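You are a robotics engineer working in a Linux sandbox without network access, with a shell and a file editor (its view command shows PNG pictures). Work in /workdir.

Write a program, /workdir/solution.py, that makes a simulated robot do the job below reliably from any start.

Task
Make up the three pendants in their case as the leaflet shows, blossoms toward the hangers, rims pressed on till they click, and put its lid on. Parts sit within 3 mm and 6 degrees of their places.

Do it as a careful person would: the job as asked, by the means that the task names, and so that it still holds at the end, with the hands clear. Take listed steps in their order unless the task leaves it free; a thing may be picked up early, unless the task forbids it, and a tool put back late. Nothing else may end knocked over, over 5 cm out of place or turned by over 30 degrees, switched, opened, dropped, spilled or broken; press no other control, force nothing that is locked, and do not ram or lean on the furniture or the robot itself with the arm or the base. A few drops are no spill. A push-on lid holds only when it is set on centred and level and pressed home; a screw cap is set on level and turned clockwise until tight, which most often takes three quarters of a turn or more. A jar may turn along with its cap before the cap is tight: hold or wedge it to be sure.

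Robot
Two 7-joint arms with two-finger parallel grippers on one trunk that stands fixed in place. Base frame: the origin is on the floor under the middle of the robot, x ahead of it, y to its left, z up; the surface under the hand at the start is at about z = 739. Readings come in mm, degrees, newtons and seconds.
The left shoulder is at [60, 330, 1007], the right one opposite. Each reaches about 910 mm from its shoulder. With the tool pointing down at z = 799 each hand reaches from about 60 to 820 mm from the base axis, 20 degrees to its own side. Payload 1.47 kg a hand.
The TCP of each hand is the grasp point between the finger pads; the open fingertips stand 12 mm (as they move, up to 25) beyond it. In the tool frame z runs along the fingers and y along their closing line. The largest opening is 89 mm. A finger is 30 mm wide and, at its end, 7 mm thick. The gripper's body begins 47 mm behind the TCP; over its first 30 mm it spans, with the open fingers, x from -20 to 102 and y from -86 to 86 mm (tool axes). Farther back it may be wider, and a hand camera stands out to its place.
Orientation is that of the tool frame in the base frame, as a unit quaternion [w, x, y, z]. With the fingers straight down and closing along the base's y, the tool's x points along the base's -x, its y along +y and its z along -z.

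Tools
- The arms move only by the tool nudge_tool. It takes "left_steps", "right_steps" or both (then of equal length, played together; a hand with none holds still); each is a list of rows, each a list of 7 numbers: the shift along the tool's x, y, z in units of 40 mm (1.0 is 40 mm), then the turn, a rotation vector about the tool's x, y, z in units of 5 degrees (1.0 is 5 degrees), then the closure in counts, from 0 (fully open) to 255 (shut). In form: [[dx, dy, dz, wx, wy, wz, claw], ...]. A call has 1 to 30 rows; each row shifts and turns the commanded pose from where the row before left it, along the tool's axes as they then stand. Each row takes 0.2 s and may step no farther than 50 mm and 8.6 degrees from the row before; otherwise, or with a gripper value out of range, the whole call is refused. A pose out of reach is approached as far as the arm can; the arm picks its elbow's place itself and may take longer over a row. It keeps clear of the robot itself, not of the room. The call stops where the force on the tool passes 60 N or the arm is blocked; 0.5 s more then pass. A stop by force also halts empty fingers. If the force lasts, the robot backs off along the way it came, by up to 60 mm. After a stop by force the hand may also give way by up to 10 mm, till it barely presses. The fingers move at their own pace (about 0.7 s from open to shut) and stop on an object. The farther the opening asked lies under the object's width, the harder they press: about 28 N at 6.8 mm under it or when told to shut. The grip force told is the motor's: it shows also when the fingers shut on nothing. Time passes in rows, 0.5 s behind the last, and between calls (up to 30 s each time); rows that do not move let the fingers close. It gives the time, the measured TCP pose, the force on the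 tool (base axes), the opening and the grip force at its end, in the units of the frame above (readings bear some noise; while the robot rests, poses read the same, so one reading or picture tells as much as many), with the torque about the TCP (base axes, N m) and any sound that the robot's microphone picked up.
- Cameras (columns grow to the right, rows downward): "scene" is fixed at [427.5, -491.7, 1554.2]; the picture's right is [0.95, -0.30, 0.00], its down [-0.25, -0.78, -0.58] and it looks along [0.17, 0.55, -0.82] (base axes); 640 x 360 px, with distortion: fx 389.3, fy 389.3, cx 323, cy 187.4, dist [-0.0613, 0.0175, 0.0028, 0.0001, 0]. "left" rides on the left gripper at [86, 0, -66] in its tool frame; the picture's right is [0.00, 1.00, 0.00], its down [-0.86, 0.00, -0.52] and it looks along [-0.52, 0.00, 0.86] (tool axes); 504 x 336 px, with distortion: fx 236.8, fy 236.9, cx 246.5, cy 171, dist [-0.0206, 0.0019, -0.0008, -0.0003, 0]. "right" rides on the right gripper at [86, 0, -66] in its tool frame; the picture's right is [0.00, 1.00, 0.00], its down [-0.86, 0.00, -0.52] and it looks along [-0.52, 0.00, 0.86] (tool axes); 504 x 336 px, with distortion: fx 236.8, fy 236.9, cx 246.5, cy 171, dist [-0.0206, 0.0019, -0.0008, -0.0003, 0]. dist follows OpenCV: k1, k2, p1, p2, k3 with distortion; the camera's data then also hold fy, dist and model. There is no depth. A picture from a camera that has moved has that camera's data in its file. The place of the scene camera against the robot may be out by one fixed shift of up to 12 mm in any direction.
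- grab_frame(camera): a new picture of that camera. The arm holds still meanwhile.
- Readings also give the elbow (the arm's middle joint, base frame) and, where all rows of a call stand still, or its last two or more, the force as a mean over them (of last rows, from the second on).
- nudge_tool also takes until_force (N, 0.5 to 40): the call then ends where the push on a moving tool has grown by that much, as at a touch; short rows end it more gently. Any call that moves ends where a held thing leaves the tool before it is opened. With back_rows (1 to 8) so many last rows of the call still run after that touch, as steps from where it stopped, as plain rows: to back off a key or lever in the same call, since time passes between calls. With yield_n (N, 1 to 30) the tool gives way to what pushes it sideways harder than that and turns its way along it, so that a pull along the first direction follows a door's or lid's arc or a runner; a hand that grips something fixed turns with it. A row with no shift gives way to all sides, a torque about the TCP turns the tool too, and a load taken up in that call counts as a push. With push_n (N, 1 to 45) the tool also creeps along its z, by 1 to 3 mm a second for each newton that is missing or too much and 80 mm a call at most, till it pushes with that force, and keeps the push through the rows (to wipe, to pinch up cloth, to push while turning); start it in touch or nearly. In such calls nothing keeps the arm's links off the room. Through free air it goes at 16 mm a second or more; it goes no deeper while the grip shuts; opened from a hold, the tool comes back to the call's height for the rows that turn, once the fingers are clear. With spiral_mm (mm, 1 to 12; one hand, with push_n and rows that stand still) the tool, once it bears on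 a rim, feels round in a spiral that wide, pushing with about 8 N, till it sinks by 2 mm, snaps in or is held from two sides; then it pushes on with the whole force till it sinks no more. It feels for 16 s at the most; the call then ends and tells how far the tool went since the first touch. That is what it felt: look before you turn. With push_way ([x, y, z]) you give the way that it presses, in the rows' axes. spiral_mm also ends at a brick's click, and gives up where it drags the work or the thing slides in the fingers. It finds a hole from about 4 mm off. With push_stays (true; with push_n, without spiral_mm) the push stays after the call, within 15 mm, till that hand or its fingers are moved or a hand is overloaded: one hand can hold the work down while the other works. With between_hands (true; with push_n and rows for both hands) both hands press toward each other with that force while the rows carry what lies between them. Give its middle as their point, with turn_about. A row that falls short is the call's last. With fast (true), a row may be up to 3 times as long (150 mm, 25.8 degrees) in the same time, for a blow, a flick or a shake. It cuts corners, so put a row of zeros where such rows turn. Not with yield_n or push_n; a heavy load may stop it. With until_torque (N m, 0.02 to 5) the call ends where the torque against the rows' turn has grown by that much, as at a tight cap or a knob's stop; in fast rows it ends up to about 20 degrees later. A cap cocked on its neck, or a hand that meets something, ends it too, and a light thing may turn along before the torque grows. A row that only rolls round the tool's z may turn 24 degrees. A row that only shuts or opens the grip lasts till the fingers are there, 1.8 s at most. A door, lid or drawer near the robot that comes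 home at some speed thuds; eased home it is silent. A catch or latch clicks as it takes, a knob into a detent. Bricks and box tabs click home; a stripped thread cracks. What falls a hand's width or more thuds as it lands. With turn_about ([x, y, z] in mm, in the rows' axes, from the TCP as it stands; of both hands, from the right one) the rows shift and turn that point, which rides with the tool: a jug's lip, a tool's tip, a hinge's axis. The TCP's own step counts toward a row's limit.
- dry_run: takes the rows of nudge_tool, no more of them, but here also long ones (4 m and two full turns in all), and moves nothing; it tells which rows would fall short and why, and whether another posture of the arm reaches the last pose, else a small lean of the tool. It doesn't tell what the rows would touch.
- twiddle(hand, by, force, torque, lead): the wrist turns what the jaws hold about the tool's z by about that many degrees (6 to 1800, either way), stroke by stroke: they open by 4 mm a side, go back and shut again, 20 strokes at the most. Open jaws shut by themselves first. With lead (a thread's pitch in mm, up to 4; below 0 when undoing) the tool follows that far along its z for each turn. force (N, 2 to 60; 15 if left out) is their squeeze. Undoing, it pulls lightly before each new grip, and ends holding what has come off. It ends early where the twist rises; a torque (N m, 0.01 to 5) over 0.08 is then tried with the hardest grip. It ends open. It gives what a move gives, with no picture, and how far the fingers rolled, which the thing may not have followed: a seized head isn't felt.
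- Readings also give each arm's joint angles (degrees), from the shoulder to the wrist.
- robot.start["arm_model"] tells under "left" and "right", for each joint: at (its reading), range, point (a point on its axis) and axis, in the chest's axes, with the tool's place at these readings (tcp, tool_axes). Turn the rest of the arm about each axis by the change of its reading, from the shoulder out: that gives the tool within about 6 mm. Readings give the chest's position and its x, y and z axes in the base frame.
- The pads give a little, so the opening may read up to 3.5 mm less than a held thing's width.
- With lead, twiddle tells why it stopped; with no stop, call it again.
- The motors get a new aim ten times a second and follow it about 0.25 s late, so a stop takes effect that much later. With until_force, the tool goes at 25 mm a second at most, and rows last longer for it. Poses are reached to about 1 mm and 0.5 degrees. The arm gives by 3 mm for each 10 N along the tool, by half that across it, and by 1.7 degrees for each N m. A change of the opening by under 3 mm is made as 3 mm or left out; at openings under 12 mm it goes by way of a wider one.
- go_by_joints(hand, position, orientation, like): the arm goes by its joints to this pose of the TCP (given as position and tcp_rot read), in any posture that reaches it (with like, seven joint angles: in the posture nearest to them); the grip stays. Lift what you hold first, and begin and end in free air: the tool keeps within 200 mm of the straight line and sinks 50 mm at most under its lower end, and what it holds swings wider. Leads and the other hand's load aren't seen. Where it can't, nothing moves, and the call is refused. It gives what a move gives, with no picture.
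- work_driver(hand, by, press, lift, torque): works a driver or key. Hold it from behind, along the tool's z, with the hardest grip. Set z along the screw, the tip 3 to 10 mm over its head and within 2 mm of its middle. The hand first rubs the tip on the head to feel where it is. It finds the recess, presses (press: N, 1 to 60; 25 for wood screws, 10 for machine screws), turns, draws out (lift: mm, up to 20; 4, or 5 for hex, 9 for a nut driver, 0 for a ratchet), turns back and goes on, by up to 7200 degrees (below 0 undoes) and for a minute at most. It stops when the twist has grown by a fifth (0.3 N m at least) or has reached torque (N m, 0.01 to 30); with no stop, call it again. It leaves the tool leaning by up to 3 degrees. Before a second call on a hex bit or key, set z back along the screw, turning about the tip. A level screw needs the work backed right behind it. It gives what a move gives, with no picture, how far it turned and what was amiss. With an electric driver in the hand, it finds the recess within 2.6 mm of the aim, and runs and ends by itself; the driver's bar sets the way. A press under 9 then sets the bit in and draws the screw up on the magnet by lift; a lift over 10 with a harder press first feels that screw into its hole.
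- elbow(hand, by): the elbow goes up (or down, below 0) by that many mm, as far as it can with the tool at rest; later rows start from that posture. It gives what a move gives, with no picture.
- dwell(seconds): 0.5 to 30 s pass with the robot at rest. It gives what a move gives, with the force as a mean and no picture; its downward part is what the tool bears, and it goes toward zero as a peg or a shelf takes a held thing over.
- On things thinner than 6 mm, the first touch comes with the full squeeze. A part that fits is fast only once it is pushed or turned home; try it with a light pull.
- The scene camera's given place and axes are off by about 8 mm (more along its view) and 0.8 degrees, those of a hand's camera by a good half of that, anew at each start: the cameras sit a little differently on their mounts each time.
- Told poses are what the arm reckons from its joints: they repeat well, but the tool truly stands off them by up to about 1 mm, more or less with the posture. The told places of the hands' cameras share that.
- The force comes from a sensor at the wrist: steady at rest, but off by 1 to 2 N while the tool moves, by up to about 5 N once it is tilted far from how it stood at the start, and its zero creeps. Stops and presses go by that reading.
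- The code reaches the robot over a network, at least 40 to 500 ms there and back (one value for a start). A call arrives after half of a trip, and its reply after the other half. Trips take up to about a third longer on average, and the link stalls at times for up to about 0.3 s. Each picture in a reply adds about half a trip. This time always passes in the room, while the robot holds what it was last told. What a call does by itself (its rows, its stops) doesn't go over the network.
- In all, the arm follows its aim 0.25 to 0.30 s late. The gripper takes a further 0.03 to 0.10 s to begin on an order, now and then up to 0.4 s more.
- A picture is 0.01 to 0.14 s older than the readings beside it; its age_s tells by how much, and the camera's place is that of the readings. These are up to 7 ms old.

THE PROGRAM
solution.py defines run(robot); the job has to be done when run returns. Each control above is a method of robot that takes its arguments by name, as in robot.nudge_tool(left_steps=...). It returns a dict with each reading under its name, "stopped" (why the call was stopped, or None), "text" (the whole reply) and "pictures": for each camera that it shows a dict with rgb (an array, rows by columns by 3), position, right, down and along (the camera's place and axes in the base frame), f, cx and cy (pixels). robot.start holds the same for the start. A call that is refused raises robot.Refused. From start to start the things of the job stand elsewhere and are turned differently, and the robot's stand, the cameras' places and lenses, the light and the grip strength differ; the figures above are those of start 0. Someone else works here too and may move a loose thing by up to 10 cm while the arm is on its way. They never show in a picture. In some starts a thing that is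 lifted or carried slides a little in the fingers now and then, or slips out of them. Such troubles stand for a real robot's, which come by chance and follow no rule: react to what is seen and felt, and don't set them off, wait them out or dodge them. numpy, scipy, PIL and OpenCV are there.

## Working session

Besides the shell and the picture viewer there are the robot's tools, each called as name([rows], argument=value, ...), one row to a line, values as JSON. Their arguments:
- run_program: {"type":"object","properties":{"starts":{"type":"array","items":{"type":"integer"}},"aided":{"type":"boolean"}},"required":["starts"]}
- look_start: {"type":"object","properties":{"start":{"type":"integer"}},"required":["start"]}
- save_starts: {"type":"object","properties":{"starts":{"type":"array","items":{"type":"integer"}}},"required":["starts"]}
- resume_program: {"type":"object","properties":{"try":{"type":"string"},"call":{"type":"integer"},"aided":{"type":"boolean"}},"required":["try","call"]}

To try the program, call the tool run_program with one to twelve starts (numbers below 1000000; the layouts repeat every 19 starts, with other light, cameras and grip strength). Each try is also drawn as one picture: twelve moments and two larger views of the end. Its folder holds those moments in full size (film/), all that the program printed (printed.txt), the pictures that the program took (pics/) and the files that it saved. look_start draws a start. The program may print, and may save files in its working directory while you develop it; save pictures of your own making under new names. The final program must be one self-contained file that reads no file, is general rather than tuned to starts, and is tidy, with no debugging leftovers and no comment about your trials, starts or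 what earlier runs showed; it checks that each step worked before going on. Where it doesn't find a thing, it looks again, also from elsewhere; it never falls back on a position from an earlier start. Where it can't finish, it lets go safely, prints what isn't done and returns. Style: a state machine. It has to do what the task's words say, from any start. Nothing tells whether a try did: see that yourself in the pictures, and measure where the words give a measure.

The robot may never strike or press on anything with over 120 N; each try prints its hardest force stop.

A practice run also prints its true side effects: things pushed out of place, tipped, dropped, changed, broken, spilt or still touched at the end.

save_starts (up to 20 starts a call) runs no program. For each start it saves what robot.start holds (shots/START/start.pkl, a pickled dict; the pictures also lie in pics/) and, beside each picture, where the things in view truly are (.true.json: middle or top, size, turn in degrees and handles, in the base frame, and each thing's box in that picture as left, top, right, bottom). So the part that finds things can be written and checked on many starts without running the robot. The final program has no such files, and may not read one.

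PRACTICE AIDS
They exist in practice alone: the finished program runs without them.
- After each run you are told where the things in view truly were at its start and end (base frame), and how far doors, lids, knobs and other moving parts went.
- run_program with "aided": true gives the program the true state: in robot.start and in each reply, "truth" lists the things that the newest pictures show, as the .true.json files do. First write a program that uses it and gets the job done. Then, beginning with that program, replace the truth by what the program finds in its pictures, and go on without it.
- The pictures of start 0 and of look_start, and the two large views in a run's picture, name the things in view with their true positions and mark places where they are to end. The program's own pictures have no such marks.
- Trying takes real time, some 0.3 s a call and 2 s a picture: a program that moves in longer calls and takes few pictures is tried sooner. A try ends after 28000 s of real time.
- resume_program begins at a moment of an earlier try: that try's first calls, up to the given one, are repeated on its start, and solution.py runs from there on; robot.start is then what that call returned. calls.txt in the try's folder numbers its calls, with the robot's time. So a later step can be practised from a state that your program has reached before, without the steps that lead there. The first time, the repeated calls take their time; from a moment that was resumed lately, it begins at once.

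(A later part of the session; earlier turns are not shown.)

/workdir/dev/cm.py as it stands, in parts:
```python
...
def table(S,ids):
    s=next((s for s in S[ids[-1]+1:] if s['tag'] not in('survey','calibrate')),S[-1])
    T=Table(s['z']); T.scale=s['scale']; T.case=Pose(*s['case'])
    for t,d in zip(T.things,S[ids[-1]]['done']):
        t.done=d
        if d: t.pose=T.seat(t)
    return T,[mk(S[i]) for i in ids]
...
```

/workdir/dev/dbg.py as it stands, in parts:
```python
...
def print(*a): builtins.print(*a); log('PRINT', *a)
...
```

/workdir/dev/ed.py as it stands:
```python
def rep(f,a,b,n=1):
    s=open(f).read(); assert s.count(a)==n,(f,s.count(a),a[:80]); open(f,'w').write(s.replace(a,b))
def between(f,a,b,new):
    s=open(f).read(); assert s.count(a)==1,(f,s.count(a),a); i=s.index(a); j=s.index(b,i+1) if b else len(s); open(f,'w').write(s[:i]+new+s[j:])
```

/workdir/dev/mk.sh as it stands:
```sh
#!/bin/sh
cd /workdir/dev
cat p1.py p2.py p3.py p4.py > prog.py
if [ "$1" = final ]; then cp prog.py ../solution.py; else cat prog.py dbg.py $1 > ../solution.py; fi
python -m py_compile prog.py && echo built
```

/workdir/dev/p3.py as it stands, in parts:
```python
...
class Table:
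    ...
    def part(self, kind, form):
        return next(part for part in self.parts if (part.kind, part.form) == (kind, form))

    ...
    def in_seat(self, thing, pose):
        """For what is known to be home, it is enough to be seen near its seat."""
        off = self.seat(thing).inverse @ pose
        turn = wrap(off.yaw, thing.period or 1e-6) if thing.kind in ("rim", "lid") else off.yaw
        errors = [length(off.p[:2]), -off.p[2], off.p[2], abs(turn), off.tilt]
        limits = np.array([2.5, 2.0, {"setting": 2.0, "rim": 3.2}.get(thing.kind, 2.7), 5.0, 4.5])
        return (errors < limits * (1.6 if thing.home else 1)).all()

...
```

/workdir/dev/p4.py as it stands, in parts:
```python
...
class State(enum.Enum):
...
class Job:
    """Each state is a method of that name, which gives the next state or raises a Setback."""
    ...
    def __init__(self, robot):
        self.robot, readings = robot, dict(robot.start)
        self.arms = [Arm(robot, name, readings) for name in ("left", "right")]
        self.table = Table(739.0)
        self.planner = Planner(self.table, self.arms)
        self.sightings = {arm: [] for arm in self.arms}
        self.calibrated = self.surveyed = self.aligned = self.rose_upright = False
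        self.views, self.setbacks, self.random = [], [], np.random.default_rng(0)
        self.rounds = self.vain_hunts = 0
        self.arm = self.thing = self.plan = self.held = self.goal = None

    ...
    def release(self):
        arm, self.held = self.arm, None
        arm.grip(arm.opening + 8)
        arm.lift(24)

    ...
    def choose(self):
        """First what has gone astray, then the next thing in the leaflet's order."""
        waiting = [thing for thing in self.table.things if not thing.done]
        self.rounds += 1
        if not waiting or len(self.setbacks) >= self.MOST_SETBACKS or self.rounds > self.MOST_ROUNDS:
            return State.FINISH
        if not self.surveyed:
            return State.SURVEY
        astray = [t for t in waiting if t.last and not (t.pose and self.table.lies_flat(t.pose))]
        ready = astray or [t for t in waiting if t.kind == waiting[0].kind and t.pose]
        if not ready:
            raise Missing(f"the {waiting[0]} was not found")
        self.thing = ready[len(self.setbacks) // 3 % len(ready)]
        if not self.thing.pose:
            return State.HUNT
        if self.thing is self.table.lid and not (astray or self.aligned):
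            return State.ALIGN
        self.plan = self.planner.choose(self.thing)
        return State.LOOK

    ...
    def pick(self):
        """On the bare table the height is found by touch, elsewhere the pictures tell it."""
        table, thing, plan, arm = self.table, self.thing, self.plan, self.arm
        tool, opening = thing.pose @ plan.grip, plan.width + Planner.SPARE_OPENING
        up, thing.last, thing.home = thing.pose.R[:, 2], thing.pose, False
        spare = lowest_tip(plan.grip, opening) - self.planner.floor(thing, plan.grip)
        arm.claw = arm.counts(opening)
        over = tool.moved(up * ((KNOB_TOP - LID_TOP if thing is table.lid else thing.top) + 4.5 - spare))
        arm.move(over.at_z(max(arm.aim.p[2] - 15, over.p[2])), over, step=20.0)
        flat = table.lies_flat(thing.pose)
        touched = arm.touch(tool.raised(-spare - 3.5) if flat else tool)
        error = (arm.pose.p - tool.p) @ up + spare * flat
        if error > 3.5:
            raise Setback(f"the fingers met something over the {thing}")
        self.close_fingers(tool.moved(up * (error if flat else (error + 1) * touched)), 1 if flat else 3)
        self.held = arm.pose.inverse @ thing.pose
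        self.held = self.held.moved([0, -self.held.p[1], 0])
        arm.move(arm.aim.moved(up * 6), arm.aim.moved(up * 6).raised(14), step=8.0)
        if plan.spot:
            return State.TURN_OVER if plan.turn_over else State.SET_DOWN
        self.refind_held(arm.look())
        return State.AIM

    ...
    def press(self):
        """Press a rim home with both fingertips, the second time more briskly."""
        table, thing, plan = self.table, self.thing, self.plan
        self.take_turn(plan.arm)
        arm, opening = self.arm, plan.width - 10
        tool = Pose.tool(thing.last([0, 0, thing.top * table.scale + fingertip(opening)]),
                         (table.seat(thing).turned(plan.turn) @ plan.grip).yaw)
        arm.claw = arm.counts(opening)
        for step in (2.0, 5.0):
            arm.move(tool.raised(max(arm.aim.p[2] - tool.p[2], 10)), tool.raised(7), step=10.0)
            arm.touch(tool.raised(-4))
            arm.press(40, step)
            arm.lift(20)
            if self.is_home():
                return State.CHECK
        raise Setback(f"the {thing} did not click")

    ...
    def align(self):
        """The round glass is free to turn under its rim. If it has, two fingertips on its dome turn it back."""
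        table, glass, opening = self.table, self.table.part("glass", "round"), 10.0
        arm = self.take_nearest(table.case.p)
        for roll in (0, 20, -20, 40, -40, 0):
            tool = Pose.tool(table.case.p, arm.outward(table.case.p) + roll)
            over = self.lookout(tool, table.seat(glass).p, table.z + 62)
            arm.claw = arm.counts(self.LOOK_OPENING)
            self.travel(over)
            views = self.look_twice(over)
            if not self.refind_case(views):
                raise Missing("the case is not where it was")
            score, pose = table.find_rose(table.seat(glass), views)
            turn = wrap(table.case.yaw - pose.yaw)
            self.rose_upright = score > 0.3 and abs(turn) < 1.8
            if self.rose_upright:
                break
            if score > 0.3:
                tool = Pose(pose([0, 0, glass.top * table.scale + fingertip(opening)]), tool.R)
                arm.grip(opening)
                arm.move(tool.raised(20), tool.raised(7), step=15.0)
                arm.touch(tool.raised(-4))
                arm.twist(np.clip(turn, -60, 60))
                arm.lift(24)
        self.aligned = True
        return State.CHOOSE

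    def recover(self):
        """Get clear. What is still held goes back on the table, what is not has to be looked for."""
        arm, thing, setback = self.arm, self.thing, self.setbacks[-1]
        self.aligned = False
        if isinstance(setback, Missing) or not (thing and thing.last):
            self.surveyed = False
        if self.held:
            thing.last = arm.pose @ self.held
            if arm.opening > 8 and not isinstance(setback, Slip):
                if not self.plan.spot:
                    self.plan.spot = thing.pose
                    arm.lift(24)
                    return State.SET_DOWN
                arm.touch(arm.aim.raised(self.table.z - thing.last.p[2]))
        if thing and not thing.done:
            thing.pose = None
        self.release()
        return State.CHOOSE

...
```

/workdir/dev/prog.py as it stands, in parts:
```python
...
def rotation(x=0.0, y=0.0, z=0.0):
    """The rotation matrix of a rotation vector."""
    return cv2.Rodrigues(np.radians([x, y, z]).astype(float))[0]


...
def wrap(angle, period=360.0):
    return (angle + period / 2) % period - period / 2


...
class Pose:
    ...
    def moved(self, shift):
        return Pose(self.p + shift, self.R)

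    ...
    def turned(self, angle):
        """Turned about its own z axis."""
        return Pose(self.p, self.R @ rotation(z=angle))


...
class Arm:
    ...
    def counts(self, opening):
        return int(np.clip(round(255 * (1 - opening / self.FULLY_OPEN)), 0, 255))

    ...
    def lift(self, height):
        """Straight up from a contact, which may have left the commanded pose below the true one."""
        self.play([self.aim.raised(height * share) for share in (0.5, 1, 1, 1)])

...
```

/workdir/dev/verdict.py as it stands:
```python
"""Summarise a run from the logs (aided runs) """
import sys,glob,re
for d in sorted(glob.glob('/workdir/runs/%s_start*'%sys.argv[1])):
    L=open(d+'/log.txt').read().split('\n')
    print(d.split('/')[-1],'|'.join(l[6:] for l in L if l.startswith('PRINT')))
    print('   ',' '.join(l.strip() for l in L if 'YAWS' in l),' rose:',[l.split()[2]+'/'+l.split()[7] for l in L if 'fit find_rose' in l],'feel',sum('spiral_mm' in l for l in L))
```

run_program(starts=[57,59,60,61,63,64], aided=true)

```text
start 57: the program ran to its end; ended at 534 s after 283 calls; force stops 0; side effects: none; picture: runs/023_start57/film.png
truly, at the start (base frame, mm): pendant case middle [591.0, 15.0, 751.0], turned -89.0 degrees; oval brass setting middle [484.0, 48.0, 743.0], turned -98.0 degrees; oval picture glass middle [553.0, -183.0, 744.0], turned -114.0 degrees; round brass setting middle [456.0, -110.0, 743.0], turned 94.0 degrees; round picture glass middle [439.0, 236.0, 744.0], turned -178.0 degrees; square brass setting middle [634.0, 245.0, 743.0], turned -83.0 degrees; square picture glass middle [495.0, 261.0, 744.0], turned -100.0 degrees; glazed case lid middle [710.0, 13.0, 762.0], turned -84.0 degrees; oval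 bronze rim middle [728.0, -224.0, 743.0], turned 156.0 degrees; round bronze rim middle [486.0, -266.0, 743.0], turned -9.0 degrees; square bronze rim middle [699.0, 164.0, 743.0], turned -107.0 degrees; purple painted pane middle [580.0, -404.0, 786.0], turned -86.0 degrees; blue painted pane middle [619.0, -401.0, 786.0], turned -86.0 degrees; red painted pane middle [658.0, -399.0, 786.0], turned -86.0 degrees; pane rack middle [639.0, -400.0, 751.0], turned -86.0 degrees; yellow painted pane middle [697.0, -396.0, 786.0], turned -86.0 degrees
truly, at the end (base frame, mm): pendant case middle [591.0, 15.0, 751.0], turned -89.0 degrees; oval brass setting middle [590.0, 81.0, 764.0], turned -89.0 degrees; oval picture glass middle [584.0, 81.0, 769.0], turned -88.0 degrees; round brass setting middle [591.0, 15.0, 764.0], turned -89.0 degrees; round picture glass middle [585.0, 14.0, 769.0], turned -89.0 degrees; square brass setting middle [593.0, -51.0, 764.0], turned -89.0 degrees; square picture glass middle [588.0, -51.0, 769.0], turned -89.0 degrees; glazed case lid middle [591.0, 15.0, 777.0], turned -89.0 degrees; oval bronze rim middle [584.0, 81.0, 769.0], turned 93.0 degrees; round bronze rim middle [585.0, 15.0, 769.0], turned 23.0 degrees; square bronze rim middle [587.0, -51.0, 769.0], turned -179.0 degrees; red tape gun middle [582.0, 516.0, 768.0], turned 9.0 degrees
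truly, parts that move: brown carton right bottom flap turns from 90 (shut) to 0 (open) degrees: -0 at the start, -0 to -0 on the way, -0 at the end; brown carton back bottom flap turns from 90 (shut) to 0 (open) degrees: 0 at the start, 0 to 0 on the way, 0 at the end
The pendants are made up and the lid is on.

start 59: the program ran to its end; ended at 696 s after 345 calls; force stops 0; side effects: none; picture: runs/023_start59/film.png
truly, at the start (base frame, mm): pendant case middle [477.0, -191.0, 761.0], turned -87.0 degrees; oval brass setting middle [641.0, -37.0, 752.0], turned 63.0 degrees; oval picture glass middle [550.0, -496.0, 754.0], turned 165.0 degrees; round brass setting middle [383.0, -360.0, 752.0], turned -120.0 degrees; round picture glass middle [500.0, 67.0, 754.0], turned -160.0 degrees; square brass setting middle [759.0, -85.0, 752.0], turned 93.0 degrees; square picture glass middle [740.0, -23.0, 754.0], turned -8.0 degrees; glazed case lid middle [718.0, -239.0, 772.0], turned 85.0 degrees; oval bronze rim middle [607.0, -441.0, 753.0], turned 87.0 degrees; round bronze rim middle [596.0, -344.0, 753.0], turned 16.0 degrees; square bronze rim middle [521.0, -9.0, 753.0], turned -129.0 degrees; purple painted pane middle [518.0, -595.0, 797.0], turned -95.0 degrees; blue painted pane middle [557.0, -599.0, 797.0], turned -95.0 degrees; red painted pane middle [597.0, -602.0, 797.0], turned -95.0 degrees; yellow painted pane middle [637.0, -605.0, 797.0], turned -95.0 degrees; pane rack middle [577.0, -600.0, 761.0], turned -95.0 degrees
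truly, at the end (base frame, mm): pendant case middle [477.0, -191.0, 761.0], turned -87.0 degrees; oval picture glass middle [468.0, -126.0, 779.0], turned -87.0 degrees; round brass setting middle [478.0, -191.0, 773.0], turned -88.0 degrees; round picture glass middle [471.0, -191.0, 779.0], turned -87.0 degrees; square brass setting middle [481.0, -258.0, 773.0], turned -88.0 degrees; square picture glass middle [475.0, -259.0, 779.0], turned -88.0 degrees; glazed case lid middle [478.0, -192.0, 787.0], turned 93.0 degrees; oval bronze rim middle [468.0, -126.0, 778.0], turned 93.0 degrees; round bronze rim middle [471.0, -192.0, 778.0], turned 48.0 degrees; square bronze rim middle [475.0, -258.0, 778.0], turned -178.0 degrees; purple painted pane middle [518.0, -595.0, 797.0], turned -95.0 degrees; blue painted pane middle [557.0, -599.0, 797.0], turned -95.0 degrees; brown carton back bottom flap middle [552.0, 536.0, 759.0], turned to 0.0 degrees (shut 90.0, open 0.0); brown carton right bottom flap middle [553.0, 506.0, 753.0], turned to -0.0 degrees (shut 90.0, open 0.0); red painted pane middle [597.0, -602.0, 797.0], turned -95.0 degrees; pane rack middle [577.0, -600.0, 761.0], turned -95.0 degrees
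truly, parts that move: brown carton back bottom flap turns from 90 (shut) to 0 (open) degrees: 0 at the start, 0 to 0 on the way, 0 at the end; brown carton right bottom flap turns from 90 (shut) to 0 (open) degrees: -0 at the start, -0 to -0 on the way, -0 at the end; brown carton back top flap turns from 90 (shut) to 0 (open) degrees: 0 at the start, 0 to 0 on the way, 0 at the end; brown carton right wall turns from 90 (shut) to 0 (open) degrees: 2 at the start, 2 to 2 on the way, 2 at the end; brown carton back wall turns from 90 (shut) to 0 (open) degrees: 178 at the start, 178 to 178 on the way, 178 at the end; brown carton right top flap turns from 90 (shut) to 0 (open) degrees: -0 at the start, -0 to -0 on the way, -0 at the end
aim: something slipped out of the right hand
The pendants are made up and the lid is on.

start 60: the program ran to its end; ended at 629 s after 347 calls; force stops 0; side effects: none; picture: runs/023_start60/film.png
truly, at the start (base frame, mm): pendant case middle [569.0, -35.0, 759.0], turned -87.0 degrees; oval brass setting middle [426.0, -101.0, 751.0], turned -54.0 degrees; oval picture glass middle [453.0, 14.0, 753.0], turned 25.0 degrees; round brass setting middle [311.0, -235.0, 751.0], turned 172.0 degrees; round picture glass middle [604.0, 199.0, 753.0], turned 55.0 degrees; square brass setting middle [424.0, 96.0, 751.0], turned -26.0 degrees; square picture glass middle [694.0, 160.0, 753.0], turned -120.0 degrees; glazed case lid middle [692.0, -13.0, 770.0], turned -85.0 degrees; oval bronze rim middle [704.0, -319.0, 752.0], turned 90.0 degrees; round bronze rim middle [643.0, -253.0, 752.0], turned 39.0 degrees; square bronze rim middle [674.0, 243.0, 752.0], turned -130.0 degrees; red tape gun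 middle [594.0, 424.0, 776.0], turned 6.0 degrees
truly, at the end (base frame, mm): pendant case middle [569.0, -35.0, 759.0], turned -87.0 degrees; oval brass setting middle [566.0, 30.0, 772.0], turned -87.0 degrees; oval picture glass middle [560.0, 29.0, 777.0], turned -86.0 degrees; round brass setting middle [569.0, -35.0, 772.0], turned -87.0 degrees; round picture glass middle [562.0, -36.0, 777.0], turned -87.0 degrees; square brass setting middle [573.0, -101.0, 772.0], turned -87.0 degrees; square picture glass middle [567.0, -102.0, 777.0], turned -87.0 degrees; glazed case lid middle [569.0, -36.0, 785.0], turned -87.0 degrees; oval bronze rim middle [560.0, 29.0, 777.0], turned 94.0 degrees; round bronze rim middle [563.0, -36.0, 777.0], turned 72.0 degrees; square bronze rim middle [567.0, -101.0, 777.0], turned 3.0 degrees; brown carton right bottom flap middle [471.0, 604.0, 751.0], turned to -0.0 degrees (shut 90.0, open 0.0); brown carton back bottom flap middle [467.0, 634.0, 758.0], turned to 0.0 degrees (shut 90.0, open 0.0); blue painted pane middle [592.0, -493.0, 797.0], turned -89.0 degrees; brown carton right wall middle [556.0, 606.0, 751.0], turned to 2.0 degrees (shut 90.0, open 0.0); red painted pane middle [634.0, -492.0, 797.0], turned -89.0 degrees
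truly, parts that move: brown carton right bottom flap turns from 90 (shut) to 0 (open) degrees: -0 at the start, -0 to -0 on the way, -0 at the end; brown carton back bottom flap turns from 90 (shut) to 0 (open) degrees: 0 at the start, 0 to 0 on the way, 0 at the end; brown carton right wall turns from 90 (shut) to 0 (open) degrees: 2 at the start, 2 to 2 on the way, 2 at the end; brown carton right top flap turns from 90 (shut) to 0 (open) degrees: -0 at the start, -0 to -0 on the way, -0 at the end; brown carton back top flap turns from 90 (shut) to 0 (open) degrees: 0 at the start, 0 to 0 on the way, 0 at the end; brown carton back wall turns from 90 (shut) to 0 (open) degrees: 178 at the start, 178 to 178 on the way, 178 at the end
press: something slipped out of the left hand
aim: something slipped out of the right hand
The pendants are made up and the lid is on.

start 61: the program ran to its end; ended at 560 s after 307 calls; force stops 0; side effects: none; picture: runs/023_start61/film.png
truly, at the start (base frame, mm): pendant case middle [595.0, -38.0, 751.0], turned -93.0 degrees; oval brass setting middle [610.0, 281.0, 743.0], turned -100.0 degrees; oval picture glass middle [473.0, -207.0, 744.0], turned 83.0 degrees; round brass setting middle [391.0, -303.0, 743.0], turned 93.0 degrees; round picture glass middle [665.0, 162.0, 744.0], turned -19.0 degrees; square brass setting middle [497.0, 77.0, 743.0], turned 74.0 degrees; square picture glass middle [558.0, 168.0, 744.0], turned -31.0 degrees; glazed case lid middle [733.0, -104.0, 762.0], turned -79.0 degrees; oval bronze rim middle [479.0, -283.0, 743.0], turned -173.0 degrees; round bronze rim middle [661.0, -318.0, 743.0], turned -35.0 degrees; square bronze rim middle [790.0, 237.0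, 743.0], turned 23.0 degrees; purple painted pane middle [524.0, -466.0, 789.0], turned -95.0 degrees; blue painted pane middle [565.0, -470.0, 789.0], turned -95.0 degrees; red painted pane middle [606.0, -473.0, 789.0], turned -95.0 degrees; pane rack middle [585.0, -471.0, 752.0], turned -95.0 degrees; red tape gun middle [666.0, 442.0, 768.0], turned 0.0 degrees
truly, at the end (base frame, mm): pendant case middle [595.0, -38.0, 751.0], turned -94.0 degrees; oval brass setting middle [600.0, 27.0, 763.0], turned -93.0 degrees; oval picture glass middle [594.0, 28.0, 769.0], turned -93.0 degrees; round brass setting middle [596.0, -38.0, 763.0], turned -94.0 degrees; round picture glass middle [589.0, -37.0, 769.0], turned -94.0 degrees; square brass setting middle [592.0, -103.0, 763.0], turned -93.0 degrees; square picture glass middle [586.0, -102.0, 769.0], turned -93.0 degrees; glazed case lid middle [595.0, -37.0, 777.0], turned -94.0 degrees; oval bronze rim middle [594.0, 28.0, 769.0], turned -93.0 degrees; round bronze rim middle [589.0, -37.0, 769.0], turned -14.0 degrees; square bronze rim middle [586.0, -102.0, 769.0], turned -2.0 degrees; purple painted pane middle [524.0, -466.0, 789.0], turned -95.0 degrees; blue painted pane middle [565.0, -470.0, 789.0], turned -95.0 degrees; red painted pane middle [606.0, -473.0, 789.0], turned -95.0 degrees; pane rack middle [585.0, -471.0, 752.0], turned -95.0 degrees; yellow painted pane middle [647.0, -477.0, 789.0], turned -95.0 degrees
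truly, parts that move: brown carton right bottom flap turns from 90 (shut) to 0 (open) degrees: -0 at the start, -0 to -0 on the way, -0 at the end; brown carton right top flap turns from 90 (shut) to 0 (open) degrees: -0 at the start, -0 to -0 on the way, -0 at the end; brown carton back bottom flap turns from 90 (shut) to 0 (open) degrees: 0 at the start, 0 to 0 on the way, 0 at the end; brown carton back wall turns from 90 (shut) to 0 (open) degrees: 178 at the start, 178 to 178 on the way, 178 at the end; brown carton back top flap turns from 90 (shut) to 0 (open) degrees: 0 at the start, 0 to 0 on the way, 0 at the end
The pendants are made up and the lid is on.

start 63: the program ran to its end; ended at 501 s after 281 calls; force stops 0; side effects: none; picture: runs/023_start63/film.png
truly, at the start (base frame, mm): pendant case middle [568.0, 23.0, 746.0], turned -89.0 degrees; oval brass setting middle [467.0, 266.0, 738.0], turned 180.0 degrees; oval picture glass middle [557.0, -140.0, 740.0], turned -11.0 degrees; round brass setting middle [473.0, -178.0, 738.0], turned 111.0 degrees; round picture glass middle [549.0, 273.0, 740.0], turned 133.0 degrees; square brass setting middle [748.0, 198.0, 738.0], turned -145.0 degrees; square picture glass middle [669.0, 171.0, 740.0], turned 177.0 degrees; glazed case lid middle [696.0, -14.0, 757.0], turned -86.0 degrees; oval bronze rim middle [688.0, -189.0, 739.0], turned -92.0 degrees; round bronze rim middle [574.0, -232.0, 739.0], turned -148.0 degrees; square bronze rim middle [572.0, 190.0, 739.0], turned -1.0 degrees; purple painted pane middle [558.0, -389.0, 783.0], turned -87.0 degrees; blue painted pane middle [598.0, -387.0, 783.0], turned -87.0 degrees; red painted pane middle [639.0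, -385.0, 783.0], turned -87.0 degrees; pane rack middle [619.0, -386.0, 747.0], turned -87.0 degrees; yellow painted pane middle [679.0, -383.0, 783.0], turned -87.0 degrees
truly, at the end (base frame, mm): pendant case middle [567.0, 23.0, 746.0], turned -89.0 degrees; oval brass setting middle [566.0, 88.0, 759.0], turned -89.0 degrees; oval picture glass middle [560.0, 88.0, 764.0], turned -90.0 degrees; round brass setting middle [568.0, 23.0, 759.0], turned -89.0 degrees; round picture glass middle [562.0, 23.0, 764.0], turned -88.0 degrees; square brass setting middle [570.0, -43.0, 759.0], turned -90.0 degrees; square picture glass middle [564.0, -42.0, 764.0], turned -90.0 degrees; glazed case lid middle [568.0, 23.0, 772.0], turned -89.0 degrees; oval bronze rim middle [560.0, 88.0, 764.0], turned -88.0 degrees; round bronze rim middle [562.0, 23.0, 764.0], turned -118.0 degrees; square bronze rim middle [564.0, -43.0, 764.0], turned 0.0 degrees; purple painted pane middle [558.0, -389.0, 783.0], turned -87.0 degrees; blue painted pane middle [598.0, -387.0, 783.0], turned -87.0 degrees; red tape gun middle [579.0, 531.0, 763.0], turned 8.0 degrees; red painted pane middle [639.0, -385.0, 783.0], turned -87.0 degrees; pane rack middle [619.0, -386.0, 747.0], turned -87.0 degrees
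truly, parts that move: brown carton right bottom flap turns from 90 (shut) to 0 (open) degrees: -0 at the start, -0 to -0 on the way, -0 at the end; brown carton back bottom flap turns from 90 (shut) to 0 (open) degrees: 0 at the start, 0 to 0 on the way, 0 at the end
The pendants are made up and the lid is on.

start 64: the program ran to its end; ended at 758 s after 400 calls; force stops 0; side effects: none; picture: runs/023_start64/film.png
truly, at the start (base frame, mm): pendant case middle [577.0, 13.0, 749.0], turned -90.0 degrees; oval brass setting middle [410.0, 63.0, 741.0], turned 9.0 degrees; oval picture glass middle [592.0, -129.0, 742.0], turned -89.0 degrees; round brass setting middle [491.0, -324.0, 741.0], turned 125.0 degrees; round picture glass middle [468.0, -22.0, 742.0], turned -107.0 degrees; square brass setting middle [703.0, 190.0, 741.0], turned -169.0 degrees; square picture glass middle [607.0, 162.0, 742.0], turned 176.0 degrees; glazed case lid middle [720.0, 4.0, 760.0], turned -76.0 degrees; oval bronze rim middle [624.0, -249.0, 741.0], turned 46.0 degrees; round bronze rim middle [797.0, -215.0, 741.0], turned -50.0 degrees; square bronze rim middle [614.0, 251.0, 741.0], turned 73.0 degrees; red tape gun middle [613.0, 495.0, 766.0], turned 10.0 degrees; purple painted pane middle [626.0, -424.0, 784.0], turned -85.0 degrees; blue painted pane middle [665.0, -421.0, 784.0], turned -85.0 degrees
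truly, at the end (base frame, mm): pendant case middle [577.0, 13.0, 749.0], turned -89.0 degrees; oval brass setting middle [577.0, 78.0, 761.0], turned -90.0 degrees; oval picture glass middle [571.0, 78.0, 767.0], turned -91.0 degrees; round brass setting middle [578.0, 13.0, 761.0], turned -89.0 degrees; round picture glass middle [572.0, 13.0, 767.0], turned -89.0 degrees; square brass setting middle [578.0, -53.0, 761.0], turned -89.0 degrees; square picture glass middle [572.0, -53.0, 767.0], turned -89.0 degrees; glazed case lid middle [577.0, 13.0, 775.0], turned -89.0 degrees; oval bronze rim middle [571.0, 78.0, 766.0], turned 91.0 degrees; round bronze rim middle [572.0, 13.0, 766.0], turned -18.0 degrees; square bronze rim middle [572.0, -53.0, 766.0], turned 91.0 degrees; purple painted pane middle [626.0, -424.0, 784.0], turned -85.0 degrees; blue painted pane middle [665.0, -421.0, 784.0], turned -85.0 degrees; red painted pane middle [704.0, -417.0, 784.0], turned -85.0 degrees; pane rack middle [685.0, -419.0, 749.0], turned -85.0 degrees
truly, parts that move: brown carton right bottom flap turns from 90 (shut) to 0 (open) degrees: -0 at the start, -0 to -0 on the way, -0 at the end; brown carton back bottom flap turns from 90 (shut) to 0 (open) degrees: 0 at the start, 0 to 0 on the way, 0 at the end; brown carton right wall turns from 90 (shut) to 0 (open) degrees: 2 at the start, 2 to 2 on the way, 2 at the end; brown carton right top flap turns from 90 (shut) to 0 (open) degrees: -0 at the start, -0 to -0 on the way, -0 at the end; brown carton back wall turns from 90 (shut) to 0 (open) degrees: 178 at the start, 178 to 178 on the way, 178 at the end
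aim: something slipped out of the right hand
aim: something slipped out of the left hand
check: the round glass does not seem to sit in its place
The pendants are made up and the lid is on.
```

```bash
cd /workdir/dev; python verdict.py 023 | cut -c1-200; L=../runs/023_start60/log.txt; n=$(grep -n "PRINT press" $L | head -1 | cut -d: -f1); sed -n "$((n-15)),$((n+36))p" $L | grep -v shot | sed 's/q \[[^]]*\]//' | cut -c1-210; echo;  L=../runs/023_start64/log.txt; n=$(grep -n "PRINT check" $L | head -1 | cut -d: -f1); sed -n "$((n-20)),$((n+24))p" $L | grep -v shot | sed 's/q \[[^]]*\]//' | cut -c1-170
```

```text
023_start57 The pendants are made up and the lid is on.
    YAWS [0, 0, 0, 1, 0, 0] YAWS [0, 0, 0, 1, 0, 0]  rose: ['0.56/-88.6'] feel 0
023_start59 aim: something slipped out of the right hand|The pendants are made up and the lid is on.
    YAWS [0, -1, -1, 0, 0, -1] YAWS [0, -1, -1, 0, 0, -1]  rose: ['0.57/-87.4'] feel 0
023_start60 press: something slipped out of the left hand|aim: something slipped out of the right hand|The pendants are made up and the lid is on.
    YAWS [-1, 0, 0, -1, 0, 0] YAWS [0, 0, 0, 1, 0, 0] YAWS [0, 0, 0, 1, 0, 0]  rose: ['0.55/-87.0', '0.56/-87.0'] feel 0
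023_start61 The pendants are made up and the lid is on.
    YAWS [1, 0, 1, 1, 0, 1] YAWS [1, 0, 1, 1, 0, 1]  rose: ['0.57/-94.2'] feel 0
023_start63 The pendants are made up and the lid is on.
    YAWS [0, 0, -1, -1, 1, -1] YAWS [0, 0, -1, -1, 1, -1]  rose: ['0.58/-88.1'] feel 0
023_start64 aim: something slipped out of the right hand|aim: something slipped out of the left hand|check: the round glass does not seem to sit in its place|The pendants are made up and the lid is on
    YAWS [-1, 0, 0, -2, 0, 0] YAWS [-1, 0, 0, -2, 0, 0]  rose: ['0.54/-89.6'] feel 0
    ERR held square rim excess -0.0 ([0.4, 0.1], 0.4, 0.5, 'tilt', 0.3, 0) [0.95, -0.14, 26.79]
    goal [566.93, -99.7, 772.16] tool [566.25, -99.83, 798.96]
== insert square rim
    255 447.8 nu l 9  [566.8, -99.9, 805.8] F [-0.6, -0.2, -0.5]  w 39.4   
    256 450.1 nu l 12 {'until_force': 4.0} [566.5, -99.8, 800.5] F [-0.6, -0.6, 0.1] ('T', [0.07, -0.09, 0.0]) w 39.4  stopped in row 9 (left hand): the force on the tool changed by as much as was asked; the co
    257 451.8 nu l 9 {'until_force': 8} [567.0, -100.0, 800.5] F [-0.7, -0.5, 1.3] ('T', [0.11, -0.1, 0.0]) w 39.4  stopped in row 6 (left hand): the force on the tool changed by as much as was asked; the comma
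    258 455.1 nu l 20 {'until_force': 25} [566.6, -100.3, 800.2] F [-0.6, -0.2, 1.3] ('T', [0.01, -0.09, 0.0]) w 39.4  stopped in row 14 (left hand): the force on the tool changed by as much as was asked; the c
    259 456.3 nu l 2  [566.1, -99.7, 799.2] F [-0.8, -0.3, -0.3]  w 47.6   
    260 457.7 nu l 4  [566.7, -99.6, 823.7] F [-0.8, -0.2, -0.3]  w 47.6   
== press square rim
    261 459.3 nu l 5  [567.5, -100.2, 811.5] F [-1.1, -0.6, -0.5]  w 29.6   
    262 461.6 nu l 11 {'until_force': 4.0} [567.8, -99.8, 807.1] F [-1.0, -0.2, 0.6] ('T', [0.03, -0.14, 0.0]) w 29.6  stopped in row 9 (left hand): the force on the tool changed by as much as was asked; the co
    263 466.4 nu l 29 {'until_force': 40} [566.8, -98.2, 805.1] F [-1.4, 0.7, 3.6] ('T', [0.04, -0.06, -0.01]) w 32.8  stopped in row 21 (left hand): the force on the tool changed by as much as was asked; the c
      HEARD snap
    264 467.0 nu l 4  [566.3, -99.3, 807.7] F [-0.4, -0.8, -0.2]  w 29.6  stopped in row 1 (left hand): the held thing left the tool; the commanded pose is now the measured one 
PRINT press: something slipped out of the left hand
== recover square rim
    265 468.2 nu l 2  [566.4, -99.2, 807.7] F [-0.5, -0.8, -0.2]  w 37.1   
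    266 469.6 nu l 4  [566.4, -99.2, 831.7] F [-0.7, -0.7, -0.3]  w 37.4   
== choose square rim
== hunt square rim
    267 471.2 nu l 5  [566.3, -99.1, 937.9] F [-0.4, -0.6, 0.1]  w 66.3   
    268 473.6 go l 0  [329.4, 469.8, 987.1] F [-0.5, -0.8, -0.2]  w 66.3   
    269 479.8 nu r 28  [580.5, -112.9, 838.3] F [-0.1, -0.2, 0.6]  w 65.9   
    271 483.3 nu r 14  [560.0, -117.1, 838.2] F [-0.1, 0.6, 0.0]  w 65.9   
    273 487.0 nu r 15  [549.4, -97.3, 838.7] F [-0.1, 0.2, 0.2]  w 65.9   
    275 490.5 nu r 14  [562.4, -82.1, 839.1] F [-0.3, -0.8, 0.8]  w 65.9   
    fit refind_case 0.7 [569.32, -35.27, 747.31] yaw -87.1 tilt 0.0 moved [0.1, -1.37, 0.13] -0.0
    fit refind_case 0.7 [569.32, -35.27, 747.31] yaw -87.1 tilt 0.0 moved [0.1, -0.37, 0.13] -0.0
    fit refind_case 0.7 [569.32, -35.27, 747.31] yaw -87.1 tilt 0.0 moved [0.1, 0.23, 0.13] -0.0
    SCORE hunt 0.79  ([0.1, 0.6], 1.1, -0.1, 'tilt', 1.4, 0)
    HUNT square rim h 25.0 in case [66.0, -5.4, 24.9] from last 0.0 done True
    cpu 3.6
== choose square rim
== align lid
    277 498.6 nu r 20  [535.8, -54.0, 828.1] F [-0.1, -0.3, 0.4]  w 65.9   
    278 499.8 nu r 3  [518.7, -26.9, 828.4] F [-0.2, -0.2, 0.0]  w 65.9   
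    280 501.3 nu r 4  [551.2, -81.6, 828.1] F [-0.2, -0.3, 0.6]  w 65.9   
    fit refind_case 0.62 [569.73, -35.11, 747.24] yaw -87.0 tilt 0.0 moved [0.41, 0.16, 0.06] 0.1
    fit refind_case 0.62 [569.73, -35.11, 747.24] yaw -87.0 tilt 0.0 moved [0.41, 0.16, 0.06] 0.1
    fit refind_case 0.62 [569.73, -35.11, 747.24] yaw -87.0 tilt 0.0 moved [0.41, 0.16, 0.06] 0.1
    fit find_rose 0.55 [562.52, -35.45, 771.72] yaw -87.0 tilt 0.0 moved [0.46, -0.05, 0.48] 0.0
    YAWS [-1, 0, 0, -1, 0, 0]
== choose lid
    plan lid right roll 10 grip 120 tilt 10 h 30.0 cost 0.6 turn 180 spot None 
== look lid

    fit refind_case 0.59 [576.95, 12.95, 737.02] yaw -89.5 tilt 0.0 moved [-0.29, 0.41, 0.01] 0.2
    fit refind_case 0.59 [576.95, 12.95, 737.02] yaw -89.5 tilt 0.0 moved [-0.29, 0.41, 0.01] 0.2
    fit aim 0.52 [571.71, 13.11, 757.72] yaw -89.1 tilt 0.0 moved [0.37, 0.21, -0.01] 0.4
    ERR held round glass excess 0.3 ([0.3, 0.1], 1.3, -0.8, 'tilt', 0.2, 0) [0.57, 0.1, 26.69]
    goal [571.71, 13.11, 761.17] tool [571.22, 13.68, 787.86]
== insert round glass
    207 398.8 nu l 8  [571.8, 13.7, 795.3] F [-0.6, -0.1, -0.9]  w 35.2   
    208 401.5 nu l 12 {'until_force': 4.0} [571.9, 13.4, 790.1] F [-0.2, 0.2, -0.2] ('T', [-0.03, -0.06, 0.0]) w 35.2  stopped in row 10 (left hand): the force on the too
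    209 403.2 nu l 9 {'until_force': 8} [571.3, 13.6, 789.8] F [-0.9, 0.4, 0.4] ('T', [0.0, -0.09, 0.02]) w 35.2  stopped in row 5 (left hand): the force on the tool chan
    210 404.5 nu l 2  [571.3, 13.7, 789.7] F [-0.7, 0.2, -0.7]  w 42.9   
    211 406.0 nu l 4  [571.6, 13.7, 814.2] F [-0.7, 0.3, -0.9]  w 42.9   
== check round glass
    212 407.4 nu l 4  [557.8, 57.4, 818.8] F [-0.5, 0.2, -0.7]  w 65.9   
    214 409.1 nu l 4  [527.0, 2.0, 818.8] F [-0.6, 0.2, -0.7]  w 65.9   
    fit refind_case 0.64 [576.93, 13.05, 737.1] yaw -89.5 tilt 0.0 moved [-0.02, 0.1, 0.08] 0.0
    fit refind_case 0.64 [576.93, 13.05, 737.1] yaw -89.5 tilt 0.0 moved [-0.02, 0.1, 0.08] 0.0
    fit refind_case 0.64 [576.93, 13.05, 737.1] yaw -89.5 tilt 0.0 moved [-0.02, 0.1, 0.08] 0.0
    fit check 0.61 [571.6, 13.18, 761.68] yaw -94.9 tilt 2.0 moved [0.28, 0.18, 0.43] -1.5
PRINT check: the round glass does not seem to sit in its place
== recover round glass
    216 411.2 nu l 2  [527.0, 1.9, 818.8] F [-0.5, 0.1, -0.8]  w 73.9   
    217 412.6 nu l 4  [526.9, 1.3, 843.1] F [-0.4, 0.1, -1.1]  w 73.9   
== choose round glass
== hunt round glass
    218 417.3 nu l 19  [565.3, -3.8, 828.7] F [-0.3, 0.1, -0.7]  w 65.9   
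    220 421.0 nu l 14  [553.5, 12.4, 828.9] F [-0.5, 0.1, -0.8]  w 65.9   
    222 425.0 nu l 15  [566.5, 30.9, 829.1] F [-0.5, 0.1, -0.7]  w 65.9   
    224 428.4 nu l 13  [584.2, 26.7, 828.5] F [-0.5, 0.0, -0.8]  w 65.9   
    fit refind_case 0.68 [576.78, 13.13, 736.88] yaw -89.5 tilt 0.0 moved [-0.15, 0.08, -0.14] -0.0
    fit refind_case 0.68 [576.78, 13.13, 736.88] yaw -89.5 tilt 0.0 moved [-0.15, 0.08, -0.14] -0.0
    fit refind_case 0.68 [576.78, 13.13, 736.88] yaw -89.5 tilt 0.0 moved [-0.15, 0.08, -0.14] -0.0
    SCORE hunt 0.61  ([-0.4, 0.1], 0.5, -0.0, 'tilt', 1.3, 0)
    HUNT round glass h 24.0 in case [-0.2, -5.2, 24.1] from last 0.2 done False
    cpu 5.4
== choose round glass
    plan round glass right roll -8 grip -60 tilt 10 h 5.2 cost 23.3 turn 0.0 spot [455.0, 25.0, 737.0] 
== look round glass
    226 436.6 nu l 5  [583.6, 26.9, 927.3] F [-0.2, 0.3, -0.7]  w 65.9   
    227 439.4 go l 0  [329.9, 470.6, 977.2] F [-0.3, 0.0, -0.8]  w 65.9   
```

```bash
cd /workdir/dev; cat > e.py <<'E'
from ed import *
f='p4.py'
rep(f,'''        arm.claw = arm.counts(opening)
        for step in (2.0, 5.0):
''','''        for step in (2.0, 5.0):
            arm.claw = arm.counts(opening)
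''')
rep(f,'''            arm.press(40, step)
            arm.lift(20)
''','''            arm.press(40, step)
            self.release()
''')
rep(f,'self.surveyed = self.aligned = self.rose_upright = False','self.surveyed = self.rose_upright = False')
rep(f,'self.held = self.goal = None','self.held = self.goal = self.aligned_for = None')
rep(f,'''        if self.thing is self.table.lid and not (astray or self.aligned):
''','''        if str(self.thing) in ("round rim", "lid") and not astray and self.aligned_for is not self.thing:
''')
rep(f,'''        self.aligned = True
''','''        if not (self.rose_upright or table.part("rim", "round").done):
            glass.done = False
        self.aligned_for = self.thing if glass.done else None
''')
rep(f,'''        self.aligned = False
''','''        self.aligned_for = None
''')
rep(f,'''"""The round glass is free to turn under its rim. If it has, two fingertips on its dome turn it back."""''','''"""The round glass is free to turn, even under its rim: two fingertips on its dome turn it back."""''')
f='p3.py'
rep(f,'''        turn = wrap(off.yaw, thing.period or 1e-6) if thing.kind in ("rim", "lid") else off.yaw
        errors''','''        any_way = thing.kind in ("rim", "lid") or str(thing) == "round glass"  # that one is turned later
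        turn = wrap(off.yaw, thing.period or 1e-6) if any_way else off.yaw
        errors''')
E
python e.py; cat > inject2.py <<'E'

_ins, _al = Job.insert, Job.align
RNG = np.random.default_rng()
MODE = RNG.integers(2)
def ins(self):
    t = self.thing
    if str(t) == 'round glass' and t.tries == 0:
        a = RNG.choice([-1, 1]) * RNG.uniform(4, 30); self.goal = self.goal.turned(a); print('INJECT turn', round(a), 'mode', MODE)
    if t.kind == 'lid' and t.tries < 2:
        a = RNG.uniform(0, 360); self.goal = self.goal.moved(rotation(z=a) @ [2.6, 0, 0]); print('INJECT lid', round(a))
    return _ins(self)
def al(self):
    if MODE and self.thing.kind == 'rim':
        self.aligned_for = self.thing; return State.CHOOSE
    return _al(self)
Job.insert, Job.align = ins, al
E
./mk.sh inject2.py
```

```text
built
```

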